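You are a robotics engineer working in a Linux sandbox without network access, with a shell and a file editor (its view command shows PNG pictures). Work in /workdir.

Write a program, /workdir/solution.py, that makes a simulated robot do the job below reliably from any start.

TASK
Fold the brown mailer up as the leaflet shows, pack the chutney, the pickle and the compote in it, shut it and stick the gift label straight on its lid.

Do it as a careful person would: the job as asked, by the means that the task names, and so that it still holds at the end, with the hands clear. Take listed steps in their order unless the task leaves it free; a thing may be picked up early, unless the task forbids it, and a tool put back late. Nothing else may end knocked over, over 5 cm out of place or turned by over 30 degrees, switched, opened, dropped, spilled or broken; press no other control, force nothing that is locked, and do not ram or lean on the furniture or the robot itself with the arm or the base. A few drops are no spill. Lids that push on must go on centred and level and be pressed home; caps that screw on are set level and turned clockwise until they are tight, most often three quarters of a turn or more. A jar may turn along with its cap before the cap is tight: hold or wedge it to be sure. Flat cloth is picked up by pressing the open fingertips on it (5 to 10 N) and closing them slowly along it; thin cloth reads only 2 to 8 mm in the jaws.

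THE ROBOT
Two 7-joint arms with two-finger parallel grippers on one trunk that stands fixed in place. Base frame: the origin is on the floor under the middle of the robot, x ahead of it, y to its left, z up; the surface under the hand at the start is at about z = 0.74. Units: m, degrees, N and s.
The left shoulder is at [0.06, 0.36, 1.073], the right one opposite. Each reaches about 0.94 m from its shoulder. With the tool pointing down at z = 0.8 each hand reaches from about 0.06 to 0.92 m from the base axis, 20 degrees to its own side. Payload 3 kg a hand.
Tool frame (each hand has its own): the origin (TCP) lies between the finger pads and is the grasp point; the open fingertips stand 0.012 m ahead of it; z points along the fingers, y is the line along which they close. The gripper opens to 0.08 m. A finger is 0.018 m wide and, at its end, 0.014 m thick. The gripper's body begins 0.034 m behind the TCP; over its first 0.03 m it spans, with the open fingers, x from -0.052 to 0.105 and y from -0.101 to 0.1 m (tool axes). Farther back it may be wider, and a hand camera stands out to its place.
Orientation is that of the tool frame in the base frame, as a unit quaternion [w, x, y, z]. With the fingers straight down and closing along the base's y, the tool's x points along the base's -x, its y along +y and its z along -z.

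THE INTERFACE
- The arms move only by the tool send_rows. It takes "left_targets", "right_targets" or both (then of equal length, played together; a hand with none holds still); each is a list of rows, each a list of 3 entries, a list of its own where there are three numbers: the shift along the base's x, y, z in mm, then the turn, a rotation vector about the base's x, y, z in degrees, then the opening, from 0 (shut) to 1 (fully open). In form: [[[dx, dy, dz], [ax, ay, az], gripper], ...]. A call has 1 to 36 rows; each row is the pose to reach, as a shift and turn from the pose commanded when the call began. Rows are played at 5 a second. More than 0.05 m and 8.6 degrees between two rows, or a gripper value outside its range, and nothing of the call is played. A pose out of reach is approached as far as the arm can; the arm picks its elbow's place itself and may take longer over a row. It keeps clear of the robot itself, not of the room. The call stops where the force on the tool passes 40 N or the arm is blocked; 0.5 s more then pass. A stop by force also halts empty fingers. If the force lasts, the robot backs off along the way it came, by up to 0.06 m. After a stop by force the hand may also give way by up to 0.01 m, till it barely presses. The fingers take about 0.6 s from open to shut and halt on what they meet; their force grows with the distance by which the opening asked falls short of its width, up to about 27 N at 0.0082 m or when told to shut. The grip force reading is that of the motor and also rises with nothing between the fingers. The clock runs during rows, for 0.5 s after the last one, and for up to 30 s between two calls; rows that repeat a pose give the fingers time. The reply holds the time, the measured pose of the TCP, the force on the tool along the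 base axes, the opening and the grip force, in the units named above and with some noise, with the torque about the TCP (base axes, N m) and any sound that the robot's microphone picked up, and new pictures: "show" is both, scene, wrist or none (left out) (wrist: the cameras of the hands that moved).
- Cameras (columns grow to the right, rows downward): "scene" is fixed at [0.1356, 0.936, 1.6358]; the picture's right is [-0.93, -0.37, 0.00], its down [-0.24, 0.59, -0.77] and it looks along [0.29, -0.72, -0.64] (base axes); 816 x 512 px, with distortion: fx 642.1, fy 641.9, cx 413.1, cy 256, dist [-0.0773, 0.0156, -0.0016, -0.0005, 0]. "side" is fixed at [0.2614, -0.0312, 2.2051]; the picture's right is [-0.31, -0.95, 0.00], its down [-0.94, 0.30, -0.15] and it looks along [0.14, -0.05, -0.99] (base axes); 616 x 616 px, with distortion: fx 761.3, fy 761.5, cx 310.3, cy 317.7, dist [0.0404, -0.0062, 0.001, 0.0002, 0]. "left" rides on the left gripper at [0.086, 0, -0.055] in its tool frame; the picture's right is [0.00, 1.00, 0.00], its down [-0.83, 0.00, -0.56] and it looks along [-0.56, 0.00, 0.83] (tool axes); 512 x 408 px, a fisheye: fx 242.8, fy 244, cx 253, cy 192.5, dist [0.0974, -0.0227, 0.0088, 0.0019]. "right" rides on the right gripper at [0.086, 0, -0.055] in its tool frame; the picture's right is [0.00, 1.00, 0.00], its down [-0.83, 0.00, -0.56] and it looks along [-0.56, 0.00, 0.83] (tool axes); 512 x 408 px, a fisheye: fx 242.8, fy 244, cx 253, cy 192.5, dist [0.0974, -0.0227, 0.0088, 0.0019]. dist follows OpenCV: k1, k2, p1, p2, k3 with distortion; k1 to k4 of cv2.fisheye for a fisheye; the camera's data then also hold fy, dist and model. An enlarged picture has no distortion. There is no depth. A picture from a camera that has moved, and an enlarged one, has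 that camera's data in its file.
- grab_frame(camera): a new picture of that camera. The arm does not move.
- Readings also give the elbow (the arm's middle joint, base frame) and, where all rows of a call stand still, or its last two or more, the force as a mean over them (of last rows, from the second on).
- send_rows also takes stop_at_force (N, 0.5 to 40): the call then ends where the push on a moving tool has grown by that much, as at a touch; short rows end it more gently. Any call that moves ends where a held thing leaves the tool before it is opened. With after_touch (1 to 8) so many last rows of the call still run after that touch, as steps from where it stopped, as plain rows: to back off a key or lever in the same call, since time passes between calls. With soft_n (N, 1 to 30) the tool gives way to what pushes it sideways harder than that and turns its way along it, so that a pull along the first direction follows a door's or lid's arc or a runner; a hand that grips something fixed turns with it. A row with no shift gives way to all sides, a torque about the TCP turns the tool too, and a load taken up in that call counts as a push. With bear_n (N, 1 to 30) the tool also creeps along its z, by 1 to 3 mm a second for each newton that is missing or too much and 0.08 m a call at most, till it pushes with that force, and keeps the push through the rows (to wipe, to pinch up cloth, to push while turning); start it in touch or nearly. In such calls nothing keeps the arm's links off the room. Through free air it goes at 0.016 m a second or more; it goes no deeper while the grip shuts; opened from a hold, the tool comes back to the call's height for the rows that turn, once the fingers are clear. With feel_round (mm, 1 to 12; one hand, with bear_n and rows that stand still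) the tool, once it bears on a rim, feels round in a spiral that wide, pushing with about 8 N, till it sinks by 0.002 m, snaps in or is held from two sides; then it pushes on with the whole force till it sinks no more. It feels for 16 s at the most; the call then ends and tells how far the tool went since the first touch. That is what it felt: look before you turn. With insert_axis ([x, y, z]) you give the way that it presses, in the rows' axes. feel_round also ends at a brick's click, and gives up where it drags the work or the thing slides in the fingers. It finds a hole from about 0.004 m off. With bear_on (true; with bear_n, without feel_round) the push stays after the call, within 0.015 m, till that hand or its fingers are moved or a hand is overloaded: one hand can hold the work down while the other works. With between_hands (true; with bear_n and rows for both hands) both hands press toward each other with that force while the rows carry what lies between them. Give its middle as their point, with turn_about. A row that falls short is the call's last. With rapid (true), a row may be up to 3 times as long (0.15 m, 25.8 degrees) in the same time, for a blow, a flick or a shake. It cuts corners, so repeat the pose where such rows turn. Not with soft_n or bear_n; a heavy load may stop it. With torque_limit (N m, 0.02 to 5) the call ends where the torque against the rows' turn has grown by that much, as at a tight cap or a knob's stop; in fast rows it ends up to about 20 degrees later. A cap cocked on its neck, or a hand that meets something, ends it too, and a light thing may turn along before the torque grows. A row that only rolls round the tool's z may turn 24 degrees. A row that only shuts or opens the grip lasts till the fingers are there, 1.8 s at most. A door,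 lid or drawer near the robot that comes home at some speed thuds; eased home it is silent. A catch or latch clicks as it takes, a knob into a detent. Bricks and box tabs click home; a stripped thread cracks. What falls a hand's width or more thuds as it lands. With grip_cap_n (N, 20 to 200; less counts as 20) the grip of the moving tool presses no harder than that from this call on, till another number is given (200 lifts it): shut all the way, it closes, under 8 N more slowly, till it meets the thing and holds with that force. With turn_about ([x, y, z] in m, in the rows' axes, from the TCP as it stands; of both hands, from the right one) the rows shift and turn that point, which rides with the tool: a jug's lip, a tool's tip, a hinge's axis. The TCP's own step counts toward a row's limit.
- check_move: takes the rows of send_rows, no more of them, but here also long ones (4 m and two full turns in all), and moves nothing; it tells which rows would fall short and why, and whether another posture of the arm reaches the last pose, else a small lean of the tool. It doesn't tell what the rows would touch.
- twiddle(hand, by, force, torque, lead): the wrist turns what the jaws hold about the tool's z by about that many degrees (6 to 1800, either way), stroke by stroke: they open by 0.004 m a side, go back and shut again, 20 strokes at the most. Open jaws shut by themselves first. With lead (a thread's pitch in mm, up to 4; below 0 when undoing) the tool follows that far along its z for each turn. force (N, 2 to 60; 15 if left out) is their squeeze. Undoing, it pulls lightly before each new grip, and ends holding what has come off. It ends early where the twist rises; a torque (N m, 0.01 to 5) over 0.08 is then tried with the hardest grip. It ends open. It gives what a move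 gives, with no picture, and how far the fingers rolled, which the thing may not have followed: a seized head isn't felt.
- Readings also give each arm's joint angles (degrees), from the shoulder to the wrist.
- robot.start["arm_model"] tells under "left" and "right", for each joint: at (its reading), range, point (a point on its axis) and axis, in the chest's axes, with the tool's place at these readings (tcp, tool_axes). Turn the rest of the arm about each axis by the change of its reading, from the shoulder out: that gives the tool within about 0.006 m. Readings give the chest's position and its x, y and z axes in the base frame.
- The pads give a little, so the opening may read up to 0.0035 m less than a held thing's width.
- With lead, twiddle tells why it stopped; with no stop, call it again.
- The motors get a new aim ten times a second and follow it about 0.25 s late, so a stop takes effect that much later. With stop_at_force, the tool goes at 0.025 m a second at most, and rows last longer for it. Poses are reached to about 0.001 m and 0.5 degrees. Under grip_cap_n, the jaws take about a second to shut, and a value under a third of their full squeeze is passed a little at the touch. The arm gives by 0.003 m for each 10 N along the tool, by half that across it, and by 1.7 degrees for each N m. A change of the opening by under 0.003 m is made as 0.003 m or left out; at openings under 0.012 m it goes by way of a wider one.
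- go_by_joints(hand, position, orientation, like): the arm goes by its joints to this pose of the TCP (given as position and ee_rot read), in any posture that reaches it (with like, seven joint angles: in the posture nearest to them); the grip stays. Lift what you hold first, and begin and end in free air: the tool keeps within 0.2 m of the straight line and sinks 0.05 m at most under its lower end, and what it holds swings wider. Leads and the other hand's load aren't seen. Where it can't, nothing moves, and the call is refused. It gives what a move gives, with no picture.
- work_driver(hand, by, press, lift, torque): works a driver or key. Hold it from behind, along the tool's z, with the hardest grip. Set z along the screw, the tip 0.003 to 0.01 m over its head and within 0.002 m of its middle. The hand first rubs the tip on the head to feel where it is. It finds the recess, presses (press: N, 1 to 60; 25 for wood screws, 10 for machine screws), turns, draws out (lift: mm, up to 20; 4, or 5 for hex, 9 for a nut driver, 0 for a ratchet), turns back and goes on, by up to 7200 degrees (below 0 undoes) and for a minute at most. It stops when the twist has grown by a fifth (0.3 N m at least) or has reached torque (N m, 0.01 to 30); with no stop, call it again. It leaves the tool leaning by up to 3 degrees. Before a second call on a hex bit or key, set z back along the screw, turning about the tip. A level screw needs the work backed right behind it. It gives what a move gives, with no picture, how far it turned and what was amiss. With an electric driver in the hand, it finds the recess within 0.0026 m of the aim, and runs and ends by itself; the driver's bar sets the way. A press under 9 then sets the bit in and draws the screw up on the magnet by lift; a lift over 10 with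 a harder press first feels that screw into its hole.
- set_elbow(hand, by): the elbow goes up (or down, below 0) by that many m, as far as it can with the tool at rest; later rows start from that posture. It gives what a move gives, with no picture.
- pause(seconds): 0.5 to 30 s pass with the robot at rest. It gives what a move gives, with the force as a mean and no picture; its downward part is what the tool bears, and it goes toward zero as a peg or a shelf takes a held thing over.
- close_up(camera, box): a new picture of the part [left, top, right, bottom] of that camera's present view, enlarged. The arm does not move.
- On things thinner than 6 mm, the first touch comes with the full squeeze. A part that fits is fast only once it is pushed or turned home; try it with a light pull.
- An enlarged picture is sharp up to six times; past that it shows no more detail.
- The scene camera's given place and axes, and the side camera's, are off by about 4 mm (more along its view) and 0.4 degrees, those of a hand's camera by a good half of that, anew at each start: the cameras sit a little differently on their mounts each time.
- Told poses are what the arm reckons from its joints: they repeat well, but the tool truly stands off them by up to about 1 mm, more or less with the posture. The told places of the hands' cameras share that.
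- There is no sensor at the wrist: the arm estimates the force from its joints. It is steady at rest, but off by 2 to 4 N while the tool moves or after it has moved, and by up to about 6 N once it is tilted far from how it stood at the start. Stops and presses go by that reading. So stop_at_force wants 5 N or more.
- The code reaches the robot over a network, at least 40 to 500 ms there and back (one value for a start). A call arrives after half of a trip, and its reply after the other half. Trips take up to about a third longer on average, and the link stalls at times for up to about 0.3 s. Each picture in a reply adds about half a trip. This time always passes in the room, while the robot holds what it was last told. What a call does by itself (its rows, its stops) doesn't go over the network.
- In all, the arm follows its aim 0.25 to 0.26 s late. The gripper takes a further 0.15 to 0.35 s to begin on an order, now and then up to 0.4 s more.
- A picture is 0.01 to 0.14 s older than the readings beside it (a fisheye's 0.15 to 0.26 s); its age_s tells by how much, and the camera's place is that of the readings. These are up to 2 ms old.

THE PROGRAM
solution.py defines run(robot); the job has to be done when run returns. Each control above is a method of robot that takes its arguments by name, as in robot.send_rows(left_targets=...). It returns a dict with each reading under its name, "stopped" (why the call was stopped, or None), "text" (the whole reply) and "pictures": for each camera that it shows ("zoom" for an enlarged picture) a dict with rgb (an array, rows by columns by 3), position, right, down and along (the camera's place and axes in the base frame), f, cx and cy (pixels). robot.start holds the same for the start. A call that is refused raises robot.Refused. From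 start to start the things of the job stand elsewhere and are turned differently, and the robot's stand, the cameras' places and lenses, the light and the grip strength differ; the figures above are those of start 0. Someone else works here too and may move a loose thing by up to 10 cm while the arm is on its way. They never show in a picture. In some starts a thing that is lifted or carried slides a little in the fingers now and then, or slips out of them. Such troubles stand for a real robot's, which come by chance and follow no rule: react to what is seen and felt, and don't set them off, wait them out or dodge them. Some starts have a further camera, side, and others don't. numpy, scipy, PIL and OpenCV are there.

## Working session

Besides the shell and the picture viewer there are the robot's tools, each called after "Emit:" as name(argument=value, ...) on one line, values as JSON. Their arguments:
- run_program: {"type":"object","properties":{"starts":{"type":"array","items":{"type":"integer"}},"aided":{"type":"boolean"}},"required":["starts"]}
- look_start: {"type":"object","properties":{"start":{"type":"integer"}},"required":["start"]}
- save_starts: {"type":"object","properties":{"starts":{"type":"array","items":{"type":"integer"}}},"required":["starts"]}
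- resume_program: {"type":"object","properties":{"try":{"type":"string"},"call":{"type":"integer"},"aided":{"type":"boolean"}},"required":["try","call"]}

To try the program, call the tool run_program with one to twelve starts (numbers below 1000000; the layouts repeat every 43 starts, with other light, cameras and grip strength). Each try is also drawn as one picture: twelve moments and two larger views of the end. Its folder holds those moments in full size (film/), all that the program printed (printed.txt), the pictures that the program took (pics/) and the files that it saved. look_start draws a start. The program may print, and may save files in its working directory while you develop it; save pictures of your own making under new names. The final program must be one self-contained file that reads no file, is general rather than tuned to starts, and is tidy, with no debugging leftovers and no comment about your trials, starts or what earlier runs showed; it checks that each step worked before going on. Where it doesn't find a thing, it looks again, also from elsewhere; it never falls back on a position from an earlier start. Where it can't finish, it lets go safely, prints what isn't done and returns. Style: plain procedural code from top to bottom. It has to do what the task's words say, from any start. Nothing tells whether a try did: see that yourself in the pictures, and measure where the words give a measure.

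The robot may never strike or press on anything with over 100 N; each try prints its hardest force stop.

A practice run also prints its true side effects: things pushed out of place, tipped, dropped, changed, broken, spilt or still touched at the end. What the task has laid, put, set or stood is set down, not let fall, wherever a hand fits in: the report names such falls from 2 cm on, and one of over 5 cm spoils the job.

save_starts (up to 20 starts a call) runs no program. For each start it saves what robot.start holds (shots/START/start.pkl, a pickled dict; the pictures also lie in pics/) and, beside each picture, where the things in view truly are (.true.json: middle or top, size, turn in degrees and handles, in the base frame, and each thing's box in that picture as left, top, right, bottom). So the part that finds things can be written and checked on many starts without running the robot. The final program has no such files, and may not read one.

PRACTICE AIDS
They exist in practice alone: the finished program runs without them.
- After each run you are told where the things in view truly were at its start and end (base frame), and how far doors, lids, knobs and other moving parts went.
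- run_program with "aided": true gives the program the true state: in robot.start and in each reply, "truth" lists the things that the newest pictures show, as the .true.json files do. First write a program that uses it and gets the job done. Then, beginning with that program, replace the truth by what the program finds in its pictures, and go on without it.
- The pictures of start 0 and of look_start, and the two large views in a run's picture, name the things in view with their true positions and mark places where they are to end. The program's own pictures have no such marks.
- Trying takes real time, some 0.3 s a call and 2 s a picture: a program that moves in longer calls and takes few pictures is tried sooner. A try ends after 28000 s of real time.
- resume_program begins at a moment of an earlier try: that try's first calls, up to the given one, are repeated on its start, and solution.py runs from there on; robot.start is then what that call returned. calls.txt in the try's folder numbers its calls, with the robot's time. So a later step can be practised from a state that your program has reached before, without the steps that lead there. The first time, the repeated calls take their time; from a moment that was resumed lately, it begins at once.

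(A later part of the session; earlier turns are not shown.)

View /workdir/runs/130_start349/film.png

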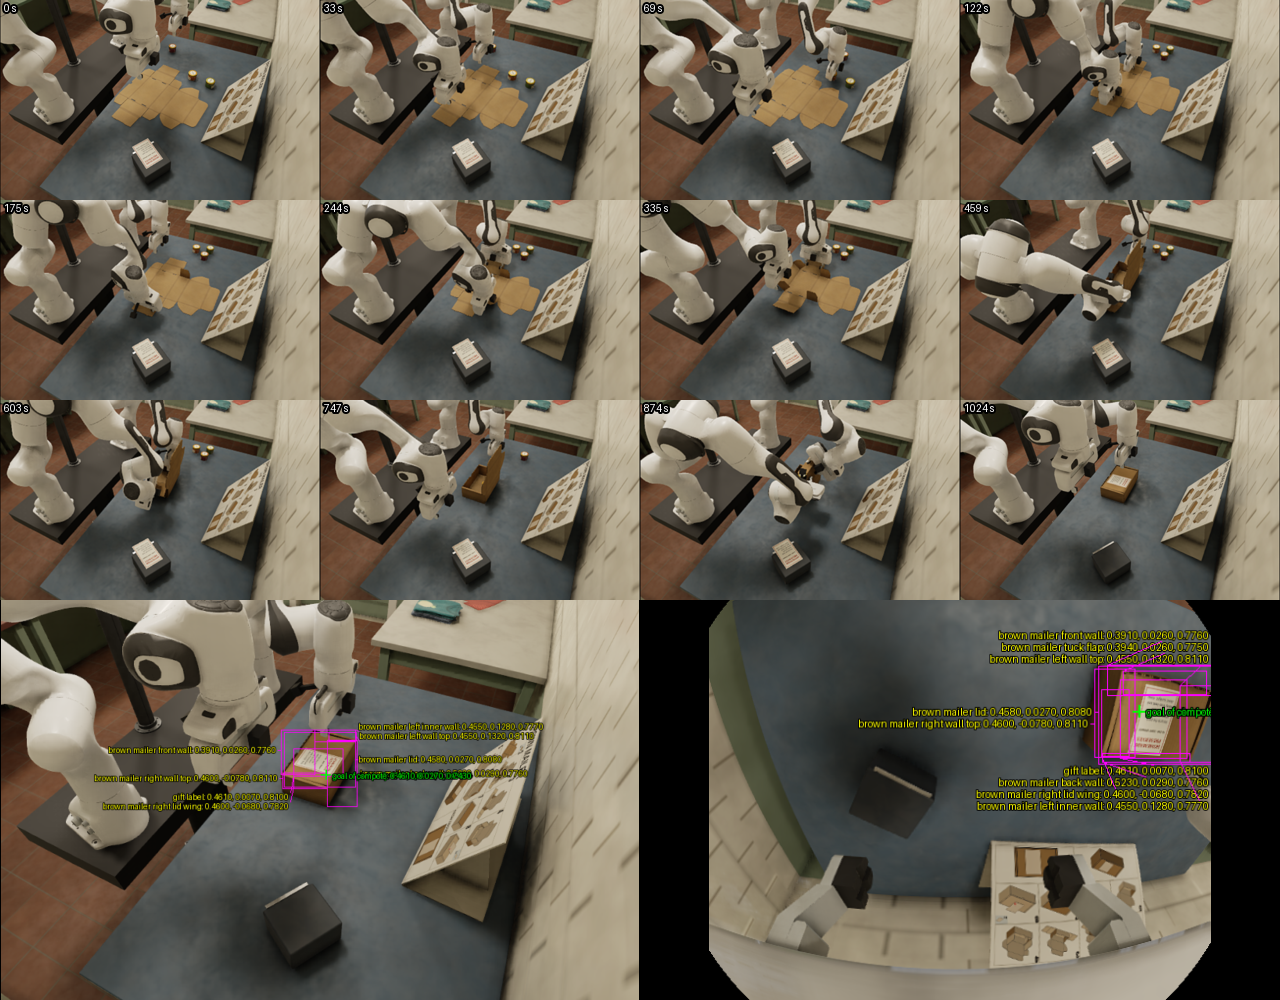

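View /workdir/runs/130_start353/film.png

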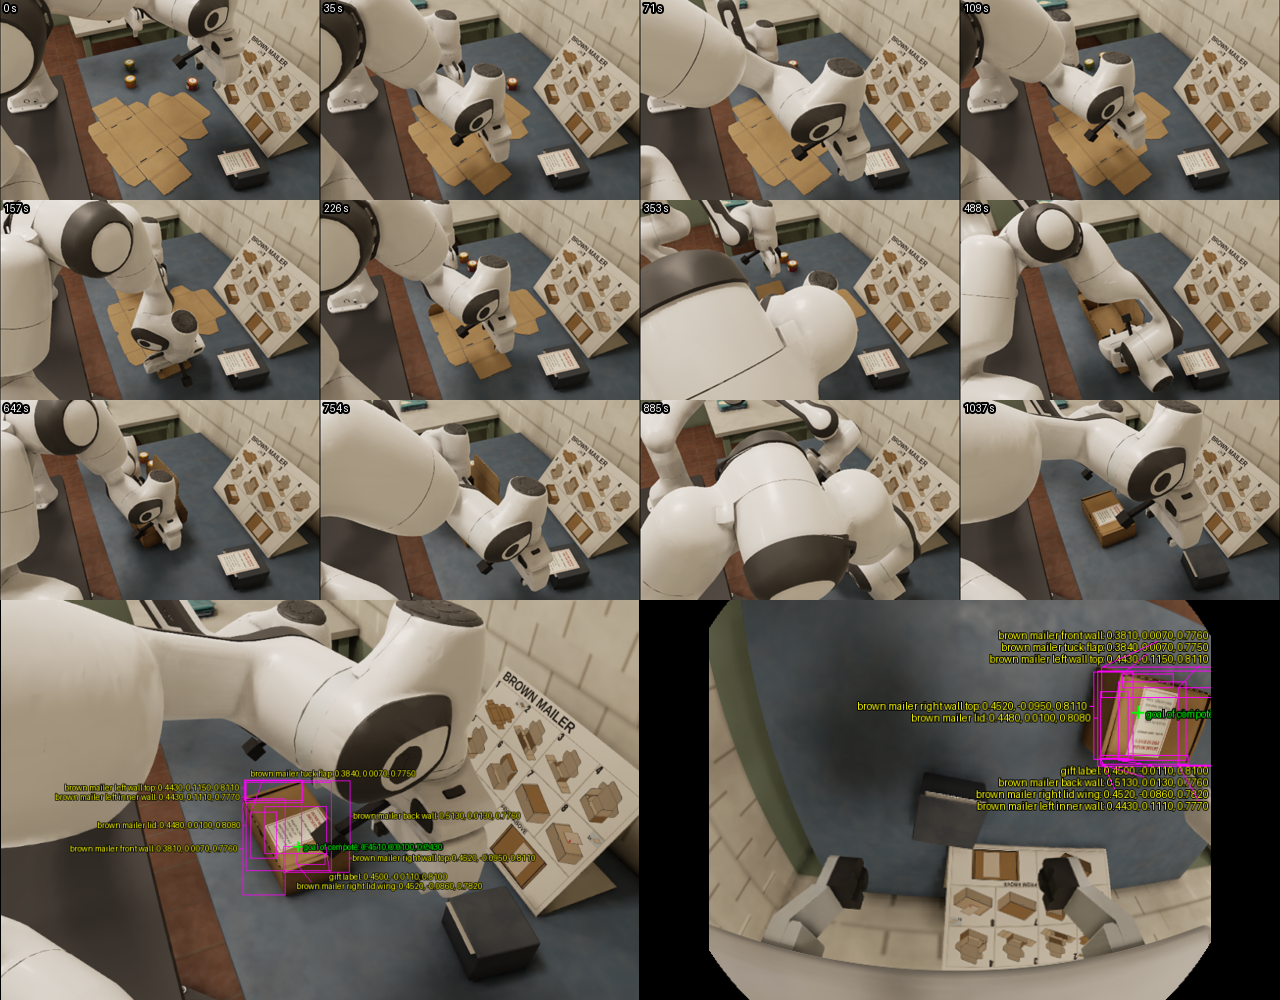

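View /workdir/runs/130_start368/film.png

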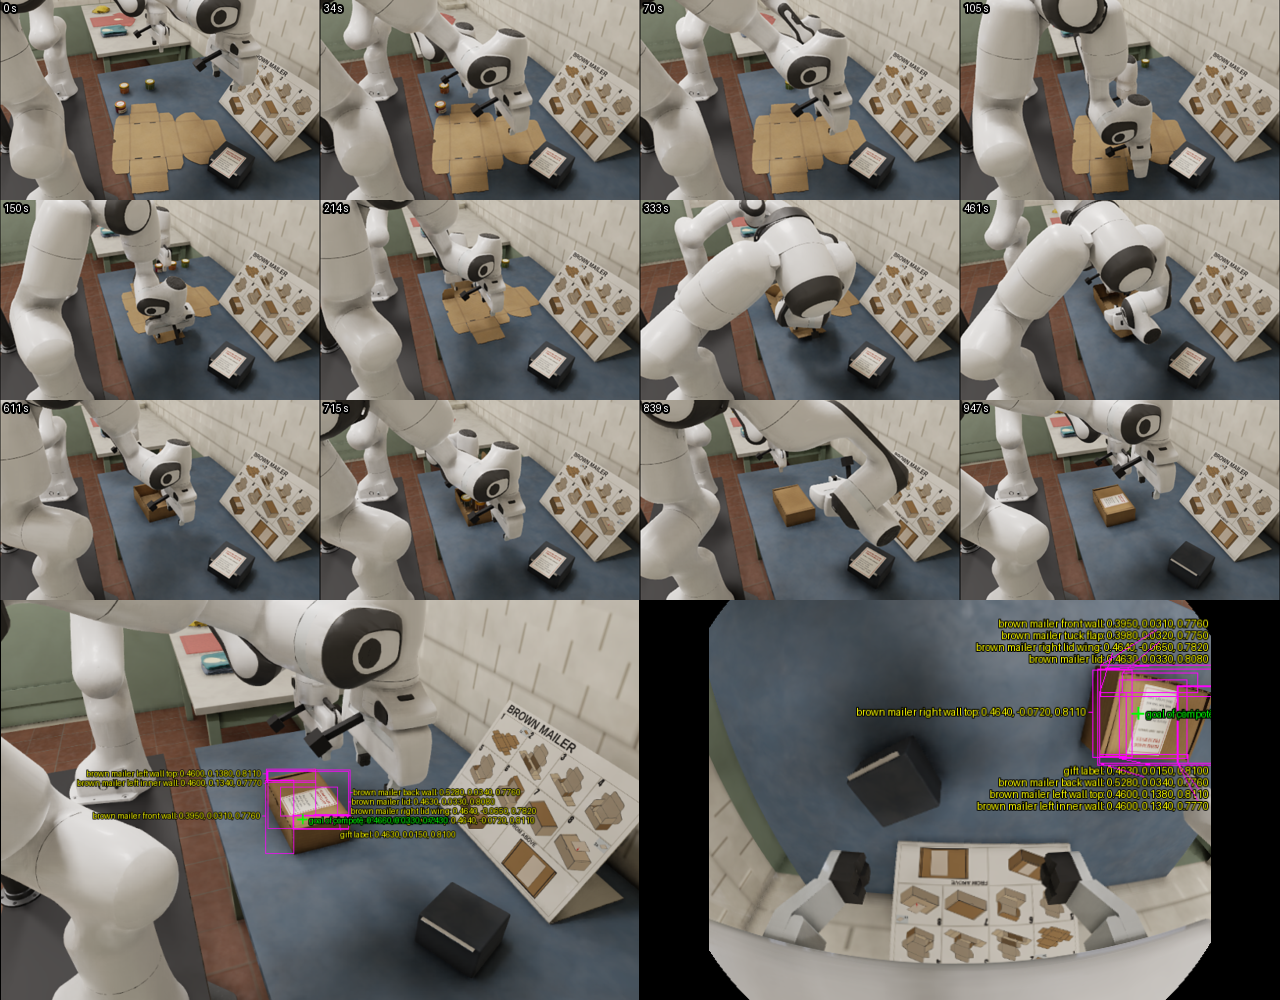

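```bash
cd /workdir && ls && wc -l solution.py && cat mk.sh && cp solution.py /tmp/sol_now.py && ./mk.sh final && cmp solution.py /tmp/sol_now.py && echo same; diff -r src src_bak16 && echo "src same"
```

```text
__pycache__
counter.txt
dev
mk.sh
pics
runs
shots
solution.py
src
src_bak12
src_bak13
src_bak14
src_bak15
src_bak16
start0
tools
view
1634 solution.py
#!/bin/bash
# mk.sh [x_name]: dev build (with dbg);  mk.sh final: the clean program
cd /workdir/src
if [ "$1" = final ]; then cat p[0-9]*.py > ../solution.py; else cat p[0-9]*.py dbg.py ${1:+$1.py} > ../solution.py; fi
python3 -m py_compile ../solution.py && wc -l ../solution.py
1634 ../solution.py
same
src same
```

```bash
cd /workdir && sed -n 1,420p solution.py
```

```text
"""Fold the mailer, pack three jars in it, shut it and stick the gift label on its lid.

Lengths are in mm and angles in degrees. The box frame has its origin on the table under the
middle of the mailer's base, with x toward the lid and y to the left. A hand's pose is a
tuple (TCP position, rotation matrix, opening) in the robot's base frame.
"""
import re

import cv2
import numpy as np
from scipy.optimize import least_squares
from scipy.spatial.transform import Rotation

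TABLE = 740.0
HANDS = ('left', 'right')
SIDE = {'left': 1, 'right': -1}
OTHER = {'left': 'right', 'right': 'left'}
DOWN = np.diag([-1.0, 1.0, -1.0])  # fingers down, closing along y, camera on the robot's side
S = {}  # what the program knows: last readings, commanded poses, the mailer's place and folds


# ---------------------------------------------------------------- geometry

def vec(*values):
    return np.array(values, float)


def sin(angle):
    return np.sin(np.radians(angle))


def cos(angle):
    return np.cos(np.radians(angle))


def along(angle):
    return vec(cos(angle), sin(angle))


def turn(rotation_vector):
    return cv2.Rodrigues(np.radians(np.array(rotation_vector, float)))[0]


def rx(angle):
    return turn((angle, 0, 0))


def ry(angle):
    return turn((0, angle, 0))


def rz(angle):
    return turn((0, 0, angle))


def turn_between(first, second):
    return np.degrees(Rotation.from_matrix(second @ first.T).as_rotvec())


def to_world(points, place=None):
    x, y, yaw = S['place'] if place is None else place
    return np.array(points, float) @ rz(yaw).T + (x, y, TABLE)


def to_box(points, place=None):
    x, y, yaw = S['place'] if place is None else place
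    return (np.array(points, float) - (x, y, TABLE)) @ rz(yaw)


def pose_at(point, rotation=DOWN, opening=0, tip=(0, 0, 12)):
    """The pose that puts the tool's point `tip` on a point of the box frame."""
    rotation = rz(S['place'][2]) @ rotation
    return to_world(point) - rotation @ vec(*tip), rotation, opening


# ---------------------------------------------------------------- the mailer's panels

def mirrored(half):
    return half + [(x, -y) for x, y in half[::-1]]


def cut_panels():
    """Each panel of the flat blank: parent, a point on its crease, outward direction, outline."""
    panels = {
        'base': (None, (0, 0), (1, 0), mirrored([(-66.5, 108.5), (66.5, 108.5)])),
        'back': ('base', (66.5, 0), (1, 0), mirrored([(66.5, 104.5), (135.5, 104.5)])),
        'front': ('base', (-66.5, 0), (-1, 0),
                  mirrored([(-124, 0), (-127.5, 8), (-135.5, 11.5), (-135.5, 104.5), (-66.5, 104.5)])),
        'lid': ('back', (135.5, 0), (1, 0), mirrored([(135.5, 97), (265.5, 97)])),
        'tuck': ('lid', (265.5, 0), (1, 0),
                 mirrored([(265.5, 92), (307, 92), (317, 89.3), (324.3, 82), (327, 72)])),
    }
    ear = [(70.5, 105), (132, 105), (131.5, 141.5), (117, 167), (70.5, 167)]
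    inner = [(64, 184.3), (60.8, 251), (47, 251), (47, 253.5), (22, 253.5), (22, 251)]
    wing = [(258.5, 97), (237, 156.5), (193, 156.5), (164, 138.5), (151, 126.5), (144, 117), (139.5, 106),
            (138.5, 97)]
    for hand, side in SIDE.items():
        for name, parent, crease, outline in (
                ('back ear', 'back', 105, ear),
                ('front ear', 'front', 105, [(-x, y) for x, y in ear]),
                ('outer', 'base', 108.5, [(67.5, 108.5), (67.5, 177.5), (-67.5, 177.5), (-67.5, 108.5)]),
                ('ridge', hand + ' outer', 177.5, [(64, 177.5), (64, 184.3), (-64, 184.3), (-64, 177.5)]),
                ('inner', hand + ' ridge', 184.3, inner + [(-x, y) for x, y in inner[::-1]]),
                ('wing', 'lid', 97, wing)):
            panels[hand + ' ' + name] = (parent, (0, side * crease), (0, side),
                                         [(x, side * y) for x, y in outline])
    return panels


def outline_marks(panels):
    """Points every few mm round each panel: panel number, place and direction of the edge."""
    marks = []
    for number, panel in enumerate(panels.values()):
        corners = np.array(panel[3], float)
        for a, b in zip(corners, np.roll(corners, -1, 0)):
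            length = np.linalg.norm(b - a)
            count = int(np.ceil(length / 4))
            marks += [(number, *(a + (b - a) * (i + 0.5) / count), *(b - a) / length) for i in range(count)]
    marks = np.array(marks)
    return marks[:, 0].astype(int), np.pad(marks[:, 1:3], ((0, 0), (0, 1))), np.pad(marks[:, 3:], ((0, 0), (0, 1)))


PANELS = cut_panels()
MARK_PANEL, MARK_POINT, MARK_DIRECTION = outline_marks(PANELS)


def panel_frames(folds):
    """Rotations and shifts that take each panel from the flat blank to its folded place."""
    frames = {None: (np.eye(3), np.zeros(3))}
    for name, (parent, crease, outward, _) in PANELS.items():
        rotation, shift = frames[parent]
        bend = turn(vec(outward[1], -outward[0], 0) * folds[name])
        pivot = vec(*crease, 1.5)
        frames[name] = rotation @ bend, shift + rotation @ (pivot - bend @ pivot)
    return [np.array([frames[name][i] for name in PANELS]) for i in (0, 1)]


def folded(points, panel, place, folds):
    """Where points of the flat blank, each on the panel of that number, are in the world."""
    rotations, shifts = panel_frames(folds)
    return to_world(np.einsum('nij,nj->ni', rotations[panel], points) + shifts[panel], place)


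# ---------------------------------------------------------------- seeing the mailer

def make_view(hand, picture):
    """A hand camera's picture with its pixels sorted into card (+1), table or floor (-1) and the rest (0)."""
    rgb = picture['rgb'].astype(np.float32) + 4
    shell = rgb[385:400, 200:300].mean((0, 1))  # the hand's white shell gives the camera's colour cast
    white = S['white'].setdefault(hand, shell)
    red, green, blue = np.log(cv2.GaussianBlur(rgb, (0, 0), 0.8) / white).transpose(2, 0, 1)
    warmth, yellowness = red - blue, 2 * green - red - blue
    card, floor = (warmth > 0.22) & (yellowness > 0.02), (warmth > 0.22) & (yellowness < -0.02)
    table = warmth < -0.12
    return {'hand': hand, 'rgb': rgb, 'white': white, 'brownness': warmth + 2 * yellowness, 'table': table,
            'kind': card.astype(np.float32) - (table | floor), 'lens': picture,
            'at': np.array(picture['position']) * 1000,
            'axes': np.array([picture['right'], picture['down'], picture['along']]).T}


def pixels(view, points, mount=None):
    """Fisheye projection; `mount` is the camera's shift and turn off its told place."""
    mount = S['mount'][view['hand']] if mount is None else mount
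    lens = view['lens']
    x, y, z = np.moveaxis(((points - view['at']) @ view['axes'] - mount[:3]) @ turn(mount[3:]), -1, 0)
    radius = np.hypot(x, y) + 1e-9
    angle = np.minimum(np.arctan2(radius, z), 1.7)
    scale = angle * np.polyval([*lens['dist'][::-1], 1], angle ** 2) / radius
    return np.stack([lens['cx'] + lens['f'] * x * scale, lens['cy'] + lens['fy'] * y * scale], -1)


def sample(image, places, outside=0):
    places = places.astype(np.float32)
    return cv2.remap(image, places[..., 0], places[..., 1], cv2.INTER_LINEAR, borderValue=(outside,) * 3)


def fill_panels(shape, outlines):
    """Mask of the panels, given the projected marks of one or more of their faces."""
    mask = np.zeros(shape, np.uint8)
    for outline in outlines:
        for number in range(len(PANELS)):
            cv2.fillPoly(mask, [np.round(outline[MARK_PANEL == number] * 16).astype(np.int32)], 1, shift=4)
    return mask


def model_mask(view, place, folds):
    faces = [pixels(view, folded(MARK_POINT + (0, 0, z), MARK_PANEL, place, folds)) for z in (0, 1.5, 3)]
    return fill_panels(view['kind'].shape, faces), faces


def find_edges(view, place, folds, reach):
    """Match the model's silhouette with the card's edges within `reach` pixels of it.

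    Gives the blank's points, their panels, the edge normals, the pixels found, and how many
    silhouette points lay in clear view.
    """
    mask, (lower, middle, upper) = model_mask(view, place, folds)
    ahead = pixels(view, folded(MARK_POINT + MARK_DIRECTION + (0, 0, 1.5), MARK_PANEL, place, folds)) - middle
    normal = ahead[:, ::-1] * (1, -1) / (np.linalg.norm(ahead, axis=1, keepdims=True) + 1e-9)
    normal = np.vstack([normal, -normal])
    mark = np.tile(np.arange(len(middle)), 2)
    on_top = ((upper - lower)[mark] * normal).sum(1) > 0
    start = np.where(on_top[:, None], upper[mark], lower[mark])

    def profile(image, offsets, outside=0):
        return sample(image, start[:, None] + normal[:, None] * offsets[..., None], outside)

    free = profile(mask.astype(np.float32), vec(2, 3.5, 5), 1).max(1) < 0.3
    mark, on_top, start, normal = mark[free], on_top[free], start[free], normal[free]
    if len(mark) == 0:
        return np.zeros((0, 3)), mark, normal, start, 0
    offsets = np.arange(-reach, reach + 0.1, 0.5)
    inside, outside = (profile(view['kind'], offsets + d) for d in (-2.5, 2.5))
    drop = profile(view['brownness'], offsets - 1) - profile(view['brownness'], offsets + 1)
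    score = np.where((inside > 0.7) & (outside < 0.1), drop * (1 - 0.3 * abs(offsets) / reach), 0)
    rough = offsets[score.argmax(1)]
    # The background's share of each pixel, which the card's shading doesn't change, gives the edge finely.
    colours = profile(view['rgb'], rough[:, None] + np.arange(-3.75, 4, 0.5), 1)
    card = colours[:, :3].mean(1, keepdims=True)
    foreign = colours - card * (colours * card).sum(2, keepdims=True) / (card ** 2).sum(2, keepdims=True)
    ground = foreign[:, -3:].mean(1, keepdims=True)
    share = (foreign[:, 3:-3] * ground).sum(2) / np.maximum((ground ** 2).sum(2), 1)
    found = start + normal * (rough + 2.5 - 0.5 * share.clip(-0.2, 1.2).sum(1))[:, None]
    good = score.max(1) > 0.12
    in_view = good | (abs(profile(view['kind'], vec(-3, 3))) > 0.7).all(1)
    points = MARK_POINT[mark] + np.outer(on_top, (0, 0, 3))
    return points[good], MARK_PANEL[mark][good], normal[good], found[good], in_view.sum()


def fit_mailer(views, slack, calibrate=False):
    """Fit the mailer's place, the folds named in `slack` (name: spread) and maybe the camera mounts.

    Gives the place, the folds, the mounts, the number of edge points that agree and their share.
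    """
    names = list(slack)
    first = np.r_[S['place'], [S['folds'][name] for name in names], np.zeros(12 * calibrate)]
    spread = np.r_[3, 3, 1.5, list(slack.values()), ([2.5] * 3 + [0.3] * 3) * 2 * calibrate]

    def unpack(values):
        mounts = dict(zip(HANDS, values[-12:].reshape(2, 6))) if calibrate else S['mount']
        return values[:3], {**S['folds'], **dict(zip(names, values[3:]))}, mounts

    def misses(values):
        place, folds, mounts = unpack(values)
        return np.concatenate([((pixels(view, folded(points, panel, place, folds), mounts[view['hand']]) - found)
                                * normal).sum(1) for view, (points, panel, normal, found, _) in zip(views, edges)])

    values = first.copy()
    for reach in (12, 7, 4, 3):
        place, folds, S['mount'] = unpack(values.copy())
        edges = [find_edges(view, place, folds, reach) for view in views]
        for softness in (reach / 2, reach / 4, reach / 5):
            miss = misses(values)
            slope = np.array([misses(values + step) - miss for step in np.eye(len(values)) * 0.01]).T / 0.01
            weight = 0.3 / (1 + (miss / softness) ** 2) ** 2
            values = values - np.linalg.solve(slope.T * weight @ slope + np.diag(spread ** -2.0),
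                                              slope.T @ (weight * miss) + (values - first) / spread ** 2)
    agree = (abs(misses(values)) < 1.5).sum()
    return (*unpack(values), agree, agree / max(sum(edge[4] for edge in edges), 1))


def scan_fold(views, name):
    """The angle of one fold at which the model covers most card and least background."""
    def cover(angle):
        return sum((model_mask(view, S['place'], {**S['folds'], name: angle})[0] * view['kind']).sum()
                   for view in views) - 40 * abs(angle - S['folds'][name]) ** 0.5

    return max(np.r_[S['folds'][name], 0:100:9], key=cover)


def plan_grid(centre, half, cell):
    """World points of a square grid on the table; rows run along x and columns along y."""
    steps = np.arange(-half, half + 1e-6, cell)
    x, y = np.meshgrid(centre[0] + steps, centre[1] + steps, indexing='ij')
    return np.stack([x, y, np.full_like(x, TABLE)], -1)


def search_mailer(views, reach, swing):
    """The place within `reach` mm and `swing` degrees where the mailer's shadow on the table fits best."""
    cell, half = 4, 440
    x, y, yaw = S['place']
    grid = plan_grid((x, y), half + reach, cell)
    seen = [sample(view['kind'], pixels(view, grid)) for view in views]
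    best = (-np.inf,)
    for trial in yaw + np.arange(-swing, swing + 1, 3):
        marks = folded(MARK_POINT, MARK_PANEL, (x, y, trial), S['folds'])
        score = 0
        for view, image in zip(views, seen):
            height = view['at'][2] - TABLE
            stretch = height / np.maximum(view['at'][2] - marks[:, 2:], 0.3 * height)
            shadow = view['at'][:2] + (marks - view['at'])[:, :2] * stretch - (x, y)
            mask = fill_panels((2 * half // cell + 1,) * 2, [(shadow[:, ::-1] + half) / cell]).astype(np.float32)
            score = score + cv2.matchTemplate(image, mask - cv2.blur(mask, (11, 11)), cv2.TM_CCORR)
        row, column = np.unravel_index(score.argmax(), score.shape)
        best = max(best, (score.max(), x + row * cell - reach, y + column * cell - reach, trial))
    return vec(*best[1:])


# ---------------------------------------------------------------- seeing the other things

JAR_HEIGHT, JAR_RADIUS = 45, 26
LABEL_HEIGHT, LABEL_LENGTH, LABEL_WIDTH = 75, 114, 76


def disc(radius):
    return cv2.getStructuringElement(cv2.MORPH_ELLIPSE, (2 * int(radius) + 1,) * 2)


def white_patches(view, grid, cell, area):
    """White outlines of about this area on a level grid, and the grid's log colours as shares of white."""
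    red, green, blue = np.log(sample(view['rgb'], pixels(view, grid), 4) / view['white']).transpose(2, 0, 1)
    whiteness = cv2.morphologyEx(np.minimum(red + 0.1, 2 * blue - red), cv2.MORPH_CLOSE, disc(3 / cell))
    outlines = [outline for level in (-0.5, -0.7, -0.3, -0.9, -0.1, 0.1, -1.1, 0.3) for outline in
                cv2.findContours((whiteness > level).astype(np.uint8), cv2.RETR_LIST, cv2.CHAIN_APPROX_NONE)[0]
                if abs(cv2.contourArea(outline) * cell ** 2 / area - 1) < 0.4]
    return outlines, red, green, blue


def find_jars(view, centre=(600, 100), half=600, cell=2, height=JAR_HEIGHT):
    """(x, y, hue) of each jar top: a white disc in a coloured ring. Hue 0 is red, 60 yellow."""
    grid = plan_grid(centre, half, cell) + (0, 0, height)
    outlines, red, green, blue = white_patches(view, grid, cell, 1050)
    directions = along(np.arange(0, 360, 10)).T / cell
    jars = []
    for outline in outlines:
        middle, axes, _ = cv2.fitEllipse(outline)
        place = grid[0, 0, :2] + vec(*middle[::-1]) * cell
        if min(axes) < 0.85 * max(axes) or any(np.linalg.norm(jar[:2] - place) < JAR_RADIUS for jar in jars):
            continue
        top, ring, rim = (np.array([sample(colour, (middle + directions * radius)[None])[0]
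                                    for colour in (red, green, blue)]) for radius in (12, 18, 22))
        if (rim[0] - rim[2] > 0.4).mean() > 0.7 and np.median(top[2]) - np.median(rim[2]) > 0.6:
            r, g, b = np.exp(np.median(ring, 1) - np.median(top, 1))
            jars.append(vec(*place, np.degrees(np.arctan2(3 ** 0.5 * (g - b), 2 * r - g - b))))
    return jars


def find_label(view, centre=(600, -100), half=600, cell=2, height=LABEL_HEIGHT):
    """(x, y, yaw) of a white rectangle of the label's size on a darker ground, or None."""
    grid = plan_grid(centre, half, cell) + (0, 0, height)
    outlines, _, _, blue = white_patches(view, grid, cell, LABEL_LENGTH * LABEL_WIDTH)
    for outline in outlines:
        body = cv2.morphologyEx(cv2.fillPoly(np.zeros(blue.shape, np.uint8), [outline], 1), cv2.MORPH_OPEN,
                                disc(12 / cell))
        if not body.any() or body.sum() > body[1:-1, 1:-1].sum():
            continue
        (column, row), sides, angle = cv2.minAreaRect(cv2.findNonZero(body))
        around = cv2.dilate(body, disc(14 / cell)) > cv2.dilate(body, disc(6 / cell))
        if (abs(np.sort(sides) * cell - (LABEL_WIDTH, LABEL_LENGTH)).max() < 9
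                and np.median(blue[body > 0]) - np.median(blue[around]) > 0.6):
            yaw = (-angle + (90 if sides[0] > sides[1] else 0) + 90) % 180 - 90
            return vec(*(grid[0, 0, :2] + vec(row, column) * cell), yaw)
    return None


# ---------------------------------------------------------------- moving the arms

def command(name, **arguments):
    reply = getattr(S['robot'], name)(**arguments)
    if 'left_position' in reply:
        S['last'] = reply
    S['clicks'] += sum(line.count('click') for line in reply['text'].split('\n') if line.startswith('heard'))
    return reply


def measured(hand):
    w, x, y, z = S['last'][hand + '_ee_rot']
    return np.array(S['last'][hand + '_position']) * 1000, Rotation.from_quat([x, y, z, w]).as_matrix()


def adopt_measured(hand):
    S[hand] = (*measured(hand), S[hand][2])


def force(hand):
    return np.array(S['last'][hand + '_contact_force']) @ rz(S['place'][2])


def gap(hand):
    return S['last'][hand + '_opening'] * 1000


def tip_of(hand, tip=(0, 0, 12)):
    position, rotation = measured(hand)
    return to_box(position + rotation @ vec(*tip))


def shifted(pose, shift=(0, 0, 0), opening=None):
    """The pose moved along the box's axes, maybe with another opening."""
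    return pose[0] + rz(S['place'][2]) @ vec(*shift), pose[1], pose[2] if opening is None else opening


def blend(first, second, part):
    return (first[0] + (second[0] - first[0]) * part, turn(turn_between(first[1], second[1]) * part) @ first[1],
            first[2] + (second[2] - first[2]) * part)


def as_rows(hand, poses):
    return [[(position - S[hand][0]).tolist(), turn_between(S[hand][1], rotation).tolist(),
             float(np.clip(opening / 80, 0, 1))] for position, rotation, opening in poses]


def timed(paths, speed):
    """Each hand's poses at five a second along its path."""
    rows = {hand: [] for hand in paths}
    for legs in zip(*(zip([S[hand]] + path, path) for hand, path in paths.items())):
        seconds = max(max(np.linalg.norm(b[0] - a[0]) / speed, np.linalg.norm(turn_between(a[1], b[1])) / 40)
                      for a, b in legs)
        count = max(int(np.ceil(seconds * 5 - 1e-6)), 1)
        for hand, (a, b) in zip(paths, legs):
            rows[hand] += [blend(a, b, (i + 1) / count) for i in range(count)]
    return rows


def play(rows):
    """Send the rows. If they are cut short, gives the hand at fault and the rows that are left."""
    while any(rows.values()):
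        chunk = {hand: poses[:36] for hand, poses in rows.items()}
        reply = command('send_rows', **{hand + '_targets': as_rows(hand, poses) for hand, poses in chunk.items()})
        S.update({hand: poses[-1] for hand, poses in chunk.items()})
```

```bash
cd /workdir && sed -n 420,820p solution.py
```

```text
        S.update({hand: poses[-1] for hand, poses in chunk.items()})
        if reply['stopped']:  # the measured pose then counts as the commanded one, for both hands
            for hand in HANDS:
                adopt_measured(hand)
            stop = re.search(r'row (\d+) \((left|right) hand\)', reply['stopped'])
            row, hand = (int(stop[1]), stop[2]) if stop else (1, next(iter(rows)))
            return hand, {hand: poses[row - 1:] for hand, poses in rows.items()}
        short = re.findall(r'^(left|right).*out of reach', reply['text'], re.MULTILINE)
        for hand in short:
            adopt_measured(hand)
        if short:
            return short[0], {}
        rows = {hand: poses[36:] for hand, poses in rows.items()}
    return None, {}


def move_both(paths, speed=150, dwell=0):
    """Play equally long lists of poses, one list a hand. True unless a moving hand stopped or fell short.

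    Two kinds of stop do no harm and the move is taken up again: a jolt on the hand that rests on the work,
    whose hold is then renewed, and card that slips off open fingers.
    """
    resting = {hand: S[hand] for hand in HANDS if hand not in paths}
    paths = {hand: path + path[-1:] * dwell for hand, path in paths.items()}
    for _ in range(12):
        at_fault, paths = play(timed(paths, speed))
        slipped = at_fault and 'left the tool' in (S['last']['stopped'] or '')
        if slipped and at_fault == S['carrier']:
            S['carrier'] = None
        for hand, pose in resting.items():
            if np.linalg.norm(S[hand][0] - pose[0]) > 1.5:
                play(timed({hand: [pose]}, 15))
        if not (at_fault in resting or slipped and S[at_fault][2] > 5):
            break
    return at_fault is None


def move(hand, *poses, **options):
    return move_both({hand: list(poses)}, **options)


def rise(hand, height=90):
    return move(hand, shifted(S[hand], (0, 0, height)))


def rise_to(hand, level):
    if S[hand][0][2] < level:
        rise(hand, level - S[hand][0][2])


def set_jaws(hand, opening, dwell=3):
    return move(hand, shifted(S[hand], opening=opening), dwell=dwell)


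def arm_chain(hand, angles):
    """The TCP's position and rotation, and a point on each joint's axis, for these joint angles."""
    model = S['arm_model'][hand]
    rotation, shift = np.array(S['last']['chest axes']).T, np.array(S['last']['chest position']) * 1000
    joints = []
    for axis, point, change in zip(model['axis'], np.array(model['point']) * 1000, np.array(angles) - model['at']):
        joints.append(rotation @ point + shift)
        bend = turn(np.array(axis) * change)
        rotation, shift = rotation @ bend, shift + rotation @ (point - bend @ point)
    return rotation @ np.array(model['tcp']) * 1000 + shift, rotation @ np.array(model['tool_axes']).T, joints


def from_shoulder(hand, points):
    """Level distance from the hand's shoulder to points of the world."""
    return np.linalg.norm(np.array(points)[..., :2] - S['shoulder'][hand], axis=-1)


def swivel(hand, joints):
    """How far the elbow is swung outward from the upright plane through shoulder and wrist."""
    line, elbow = joints[5] - joints[1], joints[3] - joints[1]
    level = np.cross((0, 0, 1), line)
    upward = np.cross(line, level) / np.linalg.norm(line)
    return SIDE[hand] * np.degrees(np.arctan2(elbow @ level, elbow @ upward))


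def solve_arm(hand, pose, elbow):
    """Joint angles for a pose, clear of their ends and with the elbow swung out by about `elbow`, and their cost."""
    low, high = np.array(S['arm_model'][hand]['range']).T

    def misses(angles):
        position, rotation, joints = arm_chain(hand, angles)
        return np.r_[position - pose[0], 3 * turn_between(pose[1], rotation), 0.1 * (swivel(hand, joints) - elbow),
                     0.3 * np.maximum(18 - np.minimum(angles - low, high - angles), 0)]

    postures = [least_squares(misses, vec(0, 25, -10 * SIDE[hand], 130, 0, 25, roll), bounds=(low + 2, high - 2),
                              max_nfev=60) for roll in (-135, -45, 45)]
    best = min(postures, key=lambda posture: round(posture.cost, 1))
    return best.x, best.cost


def go_by_joints(hand, pose, elbow=20, later=None):
    """Go to a pose in free air, in a posture that leaves the arm room to move on, maybe to a later pose.

    The hand sags and swings on its way to a very different posture, so such a way is taken above everything.
    """
    now, goal = S['last'][hand + '_joint angles'], solve_arm(hand, later or pose, elbow)[0]
    heights = [arm_chain(hand, angles)[0][2] for angles in np.linspace(now, goal, 9)]
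    sag = max(np.linspace(heights[0], heights[-1], 9) - heights)
    level = TABLE + 360 * (sag > 20 or abs(goal - now)[:3].max() > 50)
    rise_to(hand, level)
    above = shifted(pose, (0, 0, max(level - pose[0][2], 0)), S[hand][2])
    x, y, z, w = Rotation.from_matrix(pose[1]).as_quat()
    try:
        command('go_by_joints', hand=hand, position=(above[0] / 1000).tolist(), orientation=[w, x, y, z],
                like=goal.tolist())
        S[hand] = above
    except S['robot'].Refused:
        move(hand, above)
        raise_elbow(hand)
    move(hand, pose)


def in_reach(hand, poses):
    return 'every row is in reach' in command('check_move', **{hand + '_targets': as_rows(hand, poses)})['text']


def look(*hands):
    """Fresh views from the hands' cameras, taken once the arms are at rest."""
    command('pause', seconds=0.5)
    return [make_view(hand, command('grab_frame', camera=hand)['pictures'][hand]) for hand in hands]


def raise_elbow(hand):
    """Rows can let the elbow sink toward the robot's middle or far out; this brings it back up."""
    for _ in range(3):
        if not -20 < swivel(hand, arm_chain(hand, S['last'][hand + '_joint angles'])[2]) < 60:
            command('set_elbow', hand=hand, by=0.3)


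def hover(hand, pose, height=140):
    """Go up, then across to above the pose, with the TCP at least this high over the table."""
    position, rotation, opening = S[hand]
    level = max(TABLE + height, pose[0][2])
    above = vec(*pose[0][:2], level), pose[1], pose[2]
    move(hand, (vec(*position[:2], max(level, position[2])), rotation, opening), above, speed=220)
    raise_elbow(hand)
    if np.linalg.norm(S[hand][0] - above[0]) > 35 and not move(hand, above):
        go_by_joints(hand, above)


def press_down(hand, newtons):
    """Lower the hand till it bears on what is under it with this force."""
    for _ in range(6):
        missing = newtons - (force(hand)[2] - S['unloaded'][hand])
        if abs(missing) < 3:
            return
        move(hand, shifted(S[hand], (0, 0, -np.clip(missing / 3.2, -5, 5))), speed=12)


def touch_down(hand, pose, newtons):
    """From just above a surface, bear on it at this pose."""
    S['unloaded'][hand] = force(hand)[2]
    move(hand, shifted(pose, (0, 0, -newtons / 5)), speed=15)
    press_down(hand, newtons)


def observe(hands, *doubtful):
    """Look at the mailer and update its place and folds; those named may be far from what was expected.

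    If the model fits badly, the mailer is searched for, and the first hand looks again from higher up.
    """
    slack = {name: 3 for name, angle in S['folds'].items() if angle > 3}
    slack.update({name: 0.7 for name in S['locked']}, **dict.fromkeys(doubtful, 8))
    expected, fits = (S['place'], S['folds']), []
    for attempt in range(4):
        if attempt > 1:
            rise(hands[0], 40)
        views = look(*hands)
        S['place'], S['folds'] = expected[0], dict(expected[1])
        if attempt % 2:
            S['place'] = search_mailer(views, 120 * attempt, 30)
        if doubtful:
            S['place'] = fit_mailer(views, slack)[0]
        for name in doubtful:
            S['folds'][name] = scan_fold(views, name)
        place, folds, _, count, share = fit_mailer(views, slack)
        fits.append((share * (count > 25), place, folds))
        if fits[-1][0] > 0.8:
            break
    share, S['place'], S['folds'] = max(fits, key=lambda fit: fit[0])
    if share < 0.6:
        raise RuntimeError('the mailer is lost from sight')


def let_go():
    """Lower what a hand still carries till it rests, then open both hands and draw them clear."""
    hand = S['carrier']
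    if hand:
        lowered = shifted(S[hand], (0, 0, TABLE + 40 - S[hand][0][2]))
        command('send_rows', stop_at_force=8, **{hand + '_targets': as_rows(hand, timed({hand: [lowered]}, 60)[hand])})
    for hand in HANDS:
        adopt_measured(hand)
    for hand in HANDS:
        set_jaws(hand, min(gap(hand) + 25, 80))
        move(hand, (S[hand][0] - 60 * S[hand][1][:, 2], *S[hand][1:]))
        rise(hand)


def start_up(robot):
    S.update(robot=robot, last=robot.start, arm_model=robot.start['arm_model'], place=vec(500, 0, 0),
             folds=dict.fromkeys(PANELS, 0.0), mount={hand: np.zeros(6) for hand in HANDS}, white={},
             unloaded={}, locked=[], clicks=0, carrier=None)
    S.update({hand: (*measured(hand), gap(hand)) for hand in HANDS})
    S['shoulder'] = {hand: arm_chain(hand, S['arm_model'][hand]['at'])[2][1][:2] for hand in HANDS}


# ---------------------------------------------------------------- surveying the table

MAP_CENTRE, MAP_HALF, MAP_CELL = (600, 0), 850, 5
SURVEY = ((430, 200, 15), (450, 350, 20), (570, 280, 0),  # x, y and tilt of the hands; the first three always
          (520, 170, 15), (500, 430, 15), (640, 380, 5), (640, 180, 10))


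def agreed(sightings, count):
    """The `count` places that most sightings agree on, each seen at least twice."""
    places = []
    while sightings and len(places) < count:
        groups = [[other for other in sightings if np.linalg.norm(other[:2] - one[:2]) < 16] for one in sightings]
        group = max(groups[::-1], key=len)
        if len(group) < 2:
            break
        places.append(np.median(group, 0))
        sightings = [one for one in sightings if np.linalg.norm(one[:2] - places[-1][:2]) > 40]
    return places


def view_from(x, y, tilt):
    move_both({hand: [(vec(x, side * y, TABLE + 340), ry(tilt) @ DOWN, 80)] for hand, side in SIDE.items()},
              speed=220)
    return look(*HANDS)


def calibrate_cameras():
    """Look at the flat blank with the hands turned two ways, which shows how their cameras sit."""
    for _ in range(3):
        x, y, _ = S['place']
        views = []
        for height, yaw in ((280, 0), (280, 90), (140, 90), (140, 0)):
            move_both({hand: [(vec(max(x, 430), y + side * 165, TABLE + height), rz(-side * yaw) @ DOWN, 80)]
                       for hand, side in SIDE.items()}, speed=220)
            views += look(*HANDS)
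        S['place'] = search_mailer(views[-2:], 120, 45)
        S['place'], _, S['mount'], _, share = fit_mailer(views, {}, calibrate=True)
        if share > 0.85:
            return views
        S['mount'] = {hand: np.zeros(6) for hand in HANDS}
    raise RuntimeError('the mailer is not found')


def survey():
    """Find the mailer, the jars and the label, and map the free part of the table."""
    views = [make_view(hand, S['last']['pictures'][hand]) for hand in HANDS]
    views += [view for spot in SURVEY[:3] for view in view_from(*spot)]
    S['place'] = search_mailer(views, 320, 90)
    close_views = calibrate_cameras()
    for further in SURVEY[3:] + (None,):
        jars = agreed([jar for view in views for jar in find_jars(view)], 3)
        label = agreed([label for label in map(find_label, views) if label is not None], 1)
        if len(jars) == 3 and label:
            break
        if further is None:
            raise RuntimeError('a jar or the label is not found')
        views += view_from(*further)
    S['jars'] = dict(zip(('compote', 'chutney', 'pickle'), sorted(jars, key=lambda jar: jar[2])))
    S['label'] = label[0]
    map_table(views + close_views)


def map_cells(points):
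    """Column and row in the table's map."""
    return (points[..., 1::-1] - MAP_CENTRE[::-1] + MAP_HALF) / MAP_CELL


def map_table(views):
    """Maps of the distance to what stands fixed on the table, and of the distance from its edge."""
    grid = plan_grid(MAP_CENTRE, MAP_HALF, MAP_CELL)
    bare = np.zeros(grid.shape[:2], np.uint8)
    for view in views:
        places = pixels(view, grid)
        lit = sample(view['rgb'], places)[..., 2] > 0.25 * view['white'][2]
        clear_of_fingers = places[..., 1] < 245
        bare |= (sample(view['table'].astype(np.float32), places) > 0.5) & lit & clear_of_fingers
    patches = cv2.findContours(cv2.morphologyEx(bare, cv2.MORPH_OPEN, disc(8)), cv2.RETR_EXTERNAL,
                               cv2.CHAIN_APPROX_SIMPLE)[0]
    corners = np.vstack([patch for patch in patches if cv2.contourArea(patch) * MAP_CELL ** 2 > 200 ** 2])
    top = cv2.fillPoly(bare * 0, [cv2.convexHull(corners)], 1)
    blank = map_cells(to_world(MARK_POINT))
    loose = cv2.dilate(fill_panels(bare.shape, [blank]), disc(1))
    for jar in S['jars'].values():
        cv2.circle(loose, map_cells(jar).round().astype(int), 9, 1, -1)
    fixed = cv2.morphologyEx(top & (1 - (bare | loose)), cv2.MORPH_OPEN, disc(4))
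    feeder = to_world([(x, y, 0) for x, y in mirrored([(-57, 40), (-34, 60), (86, 60)])], S['label'])
    cv2.fillPoly(fixed, [map_cells(feeder).round().astype(np.int32)], 1)
    for name, region in (('clearance', 1 - fixed), ('inland', top)):
        S[name] = (cv2.distanceTransform(region, cv2.DIST_L2, 5)
                   - cv2.distanceTransform(1 - region, cv2.DIST_L2, 5)) * MAP_CELL


def shortfall(name, points, wanted):
    """By how much each row of world points fails to keep the wanted distance in this map."""
    return np.maximum(wanted - sample(S[name], map_cells(points)), 0).max(-1)


def rectangle(x_low, x_high, y_low, y_high):
    return [(x, y, 0) for x in np.linspace(x_low, x_high, 12) for y in np.linspace(y_low, y_high, 12)]


def placing_trouble(places):
    """How far the flat blank at these places comes too near an obstacle or hangs over the table's edge."""
    return (shortfall('clearance', np.array([to_world(MARK_POINT[::3], place) for place in places]), 20)
            + shortfall('inland', np.array([to_world(rectangle(-67, 67, -177, 177), place) for place in places]), 5))


def wrist_reach(hand, x, y, places):
    """Level distance from the shoulder to a wrist at this point beside the mailer, for each of its places."""
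    return from_shoulder(hand, [to_world((x, SIDE[hand] * y, 0), place) for place in places])


def choose_workplace():
    """A place square to the robot with room for both hands round the blank and for the jars on its left."""
    places = np.array([(x, y, 0) for x in range(380, 541, 5) for y in range(-100, 281, 10)], float)
    hands = rectangle(-140, 110, -400, 345) + rectangle(-200, 145, -260, 260) + rectangle(145, 250, 0, 220)
    trouble = (placing_trouble(places) + shortfall('clearance', np.array([to_world(hands, p) for p in places]), 15)
               + shortfall('inland', np.array([to_world([(200, 320, 0)], place) for place in places]), 45))
    cramped = sum(np.maximum(350 - wrist_reach(hand, -92, y, places), 0) ** 2 for hand in HANDS for y in (110, 230))
    stretched = np.maximum(wrist_reach('left', 296, 105, places) - 725, 0) ** 2
    return places[np.argmin(4 * trouble + cramped / 500 + stretched / 200 + (places[:, 1] / 80) ** 2)]


def plan_slide(goal):
    """Places by which the blank slides to the goal without brushing anything."""
    def route(via):
        return np.vstack([np.linspace(S['place'], via, 7), np.linspace(via, goal, 7)[1:]])

    def cost(places):
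        return placing_trouble(places).sum() + 0.1 * np.linalg.norm(np.diff(places, axis=0) * (1, 1, 3), axis=1).sum()

    return min((route((S['place'] + goal) / 2 + (x, y, (goal - S['place'])[2] * part))
                for x in (0, -30, 30, -60) for y in (0, -50, 50) for part in (0, -0.5, 0.5)), key=cost)


def strain(points):
    """By how much the left wrist above these points is too near its shoulder or too far from it."""
    return np.maximum(abs(from_shoulder('left', points) - 535) - 220, 0)


def in_the_way(points, route):
    """Whether jars at these points would hinder the blank on its route or the left hand, or be hard to reach."""
    x, y, _ = to_box(points, route[-1]).T
    swept = np.vstack([to_world(MARK_POINT[::4], place) for place in route])
    near = np.array([np.linalg.norm(swept - point, axis=1).min() < 55 for point in points])
    return near | (y < 385) & (x < 145) | (y < 295) | (strain(points) > 0)


def parking_spot(name, route):
    spots = to_world([(x, y, 0) for x in range(-40, 400, 15) for y in range(300, 560, 15)], route[-1])
    others = np.array([jar[:2] for other, jar in S['jars'].items() if other != name])
    crowding = np.maximum(90 - np.linalg.norm(spots[:, None, :2] - others, axis=2).min(1), 0)
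    trouble = (100 * in_the_way(spots, route) + crowding + shortfall('clearance', spots[:, None], 80)
               + shortfall('inland', spots[:, None], 55))
    return spots[np.argmin(10 * trouble + np.linalg.norm(spots - to_world((120, 330, 0), route[-1]), axis=1))]


# ---------------------------------------------------------------- making room

GRIP_HEIGHT = 26  # of the fingertips over a jar's foot; any lower, and the palm would meet the tray's walls


def jar_pose(place, height, grip, opening):
    yaw, lean = grip
    return vec(*place[:2], TABLE + height + 12), rz(yaw) @ ry(lean) @ DOWN, opening


def holds_jar():
    return abs(gap('left') - 2 * JAR_RADIUS) < 6


def spot_jars():
    """Update the jars' places from the left hand's camera; gives the names of those seen."""
    seen = find_jars(look('left')[0], S['left'][0], 240, 1)
    pairs = sorted((np.linalg.norm((jar - known) / (70, 70, 8)), name, number)
                   for name, known in S['jars'].items() for number, jar in enumerate(seen))
    matched = {}
    for distance, name, number in pairs:
        if distance < 3.5 and name not in matched and number not in matched.values():
            matched[name] = number
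            S['jars'][name] = vec(*seen[number][:2], S['jars'][name][2])
    return matched


def choose_grip(name, place, leans=(0, 10, 20, 30, -10, -20)):
    """The hand's yaw and lean that keep the open fingers clear of the other jars and the wrist in reach."""
    def merit(grip):
        yaw, lean = grip
        fingers = [place[:2] + along(yaw + 90) * reach for reach in (-47, 47)]
        room = min([np.linalg.norm(finger - jar[:2]) for finger in fingers
                    for other, jar in S['jars'].items() if other != name] + [52])
```

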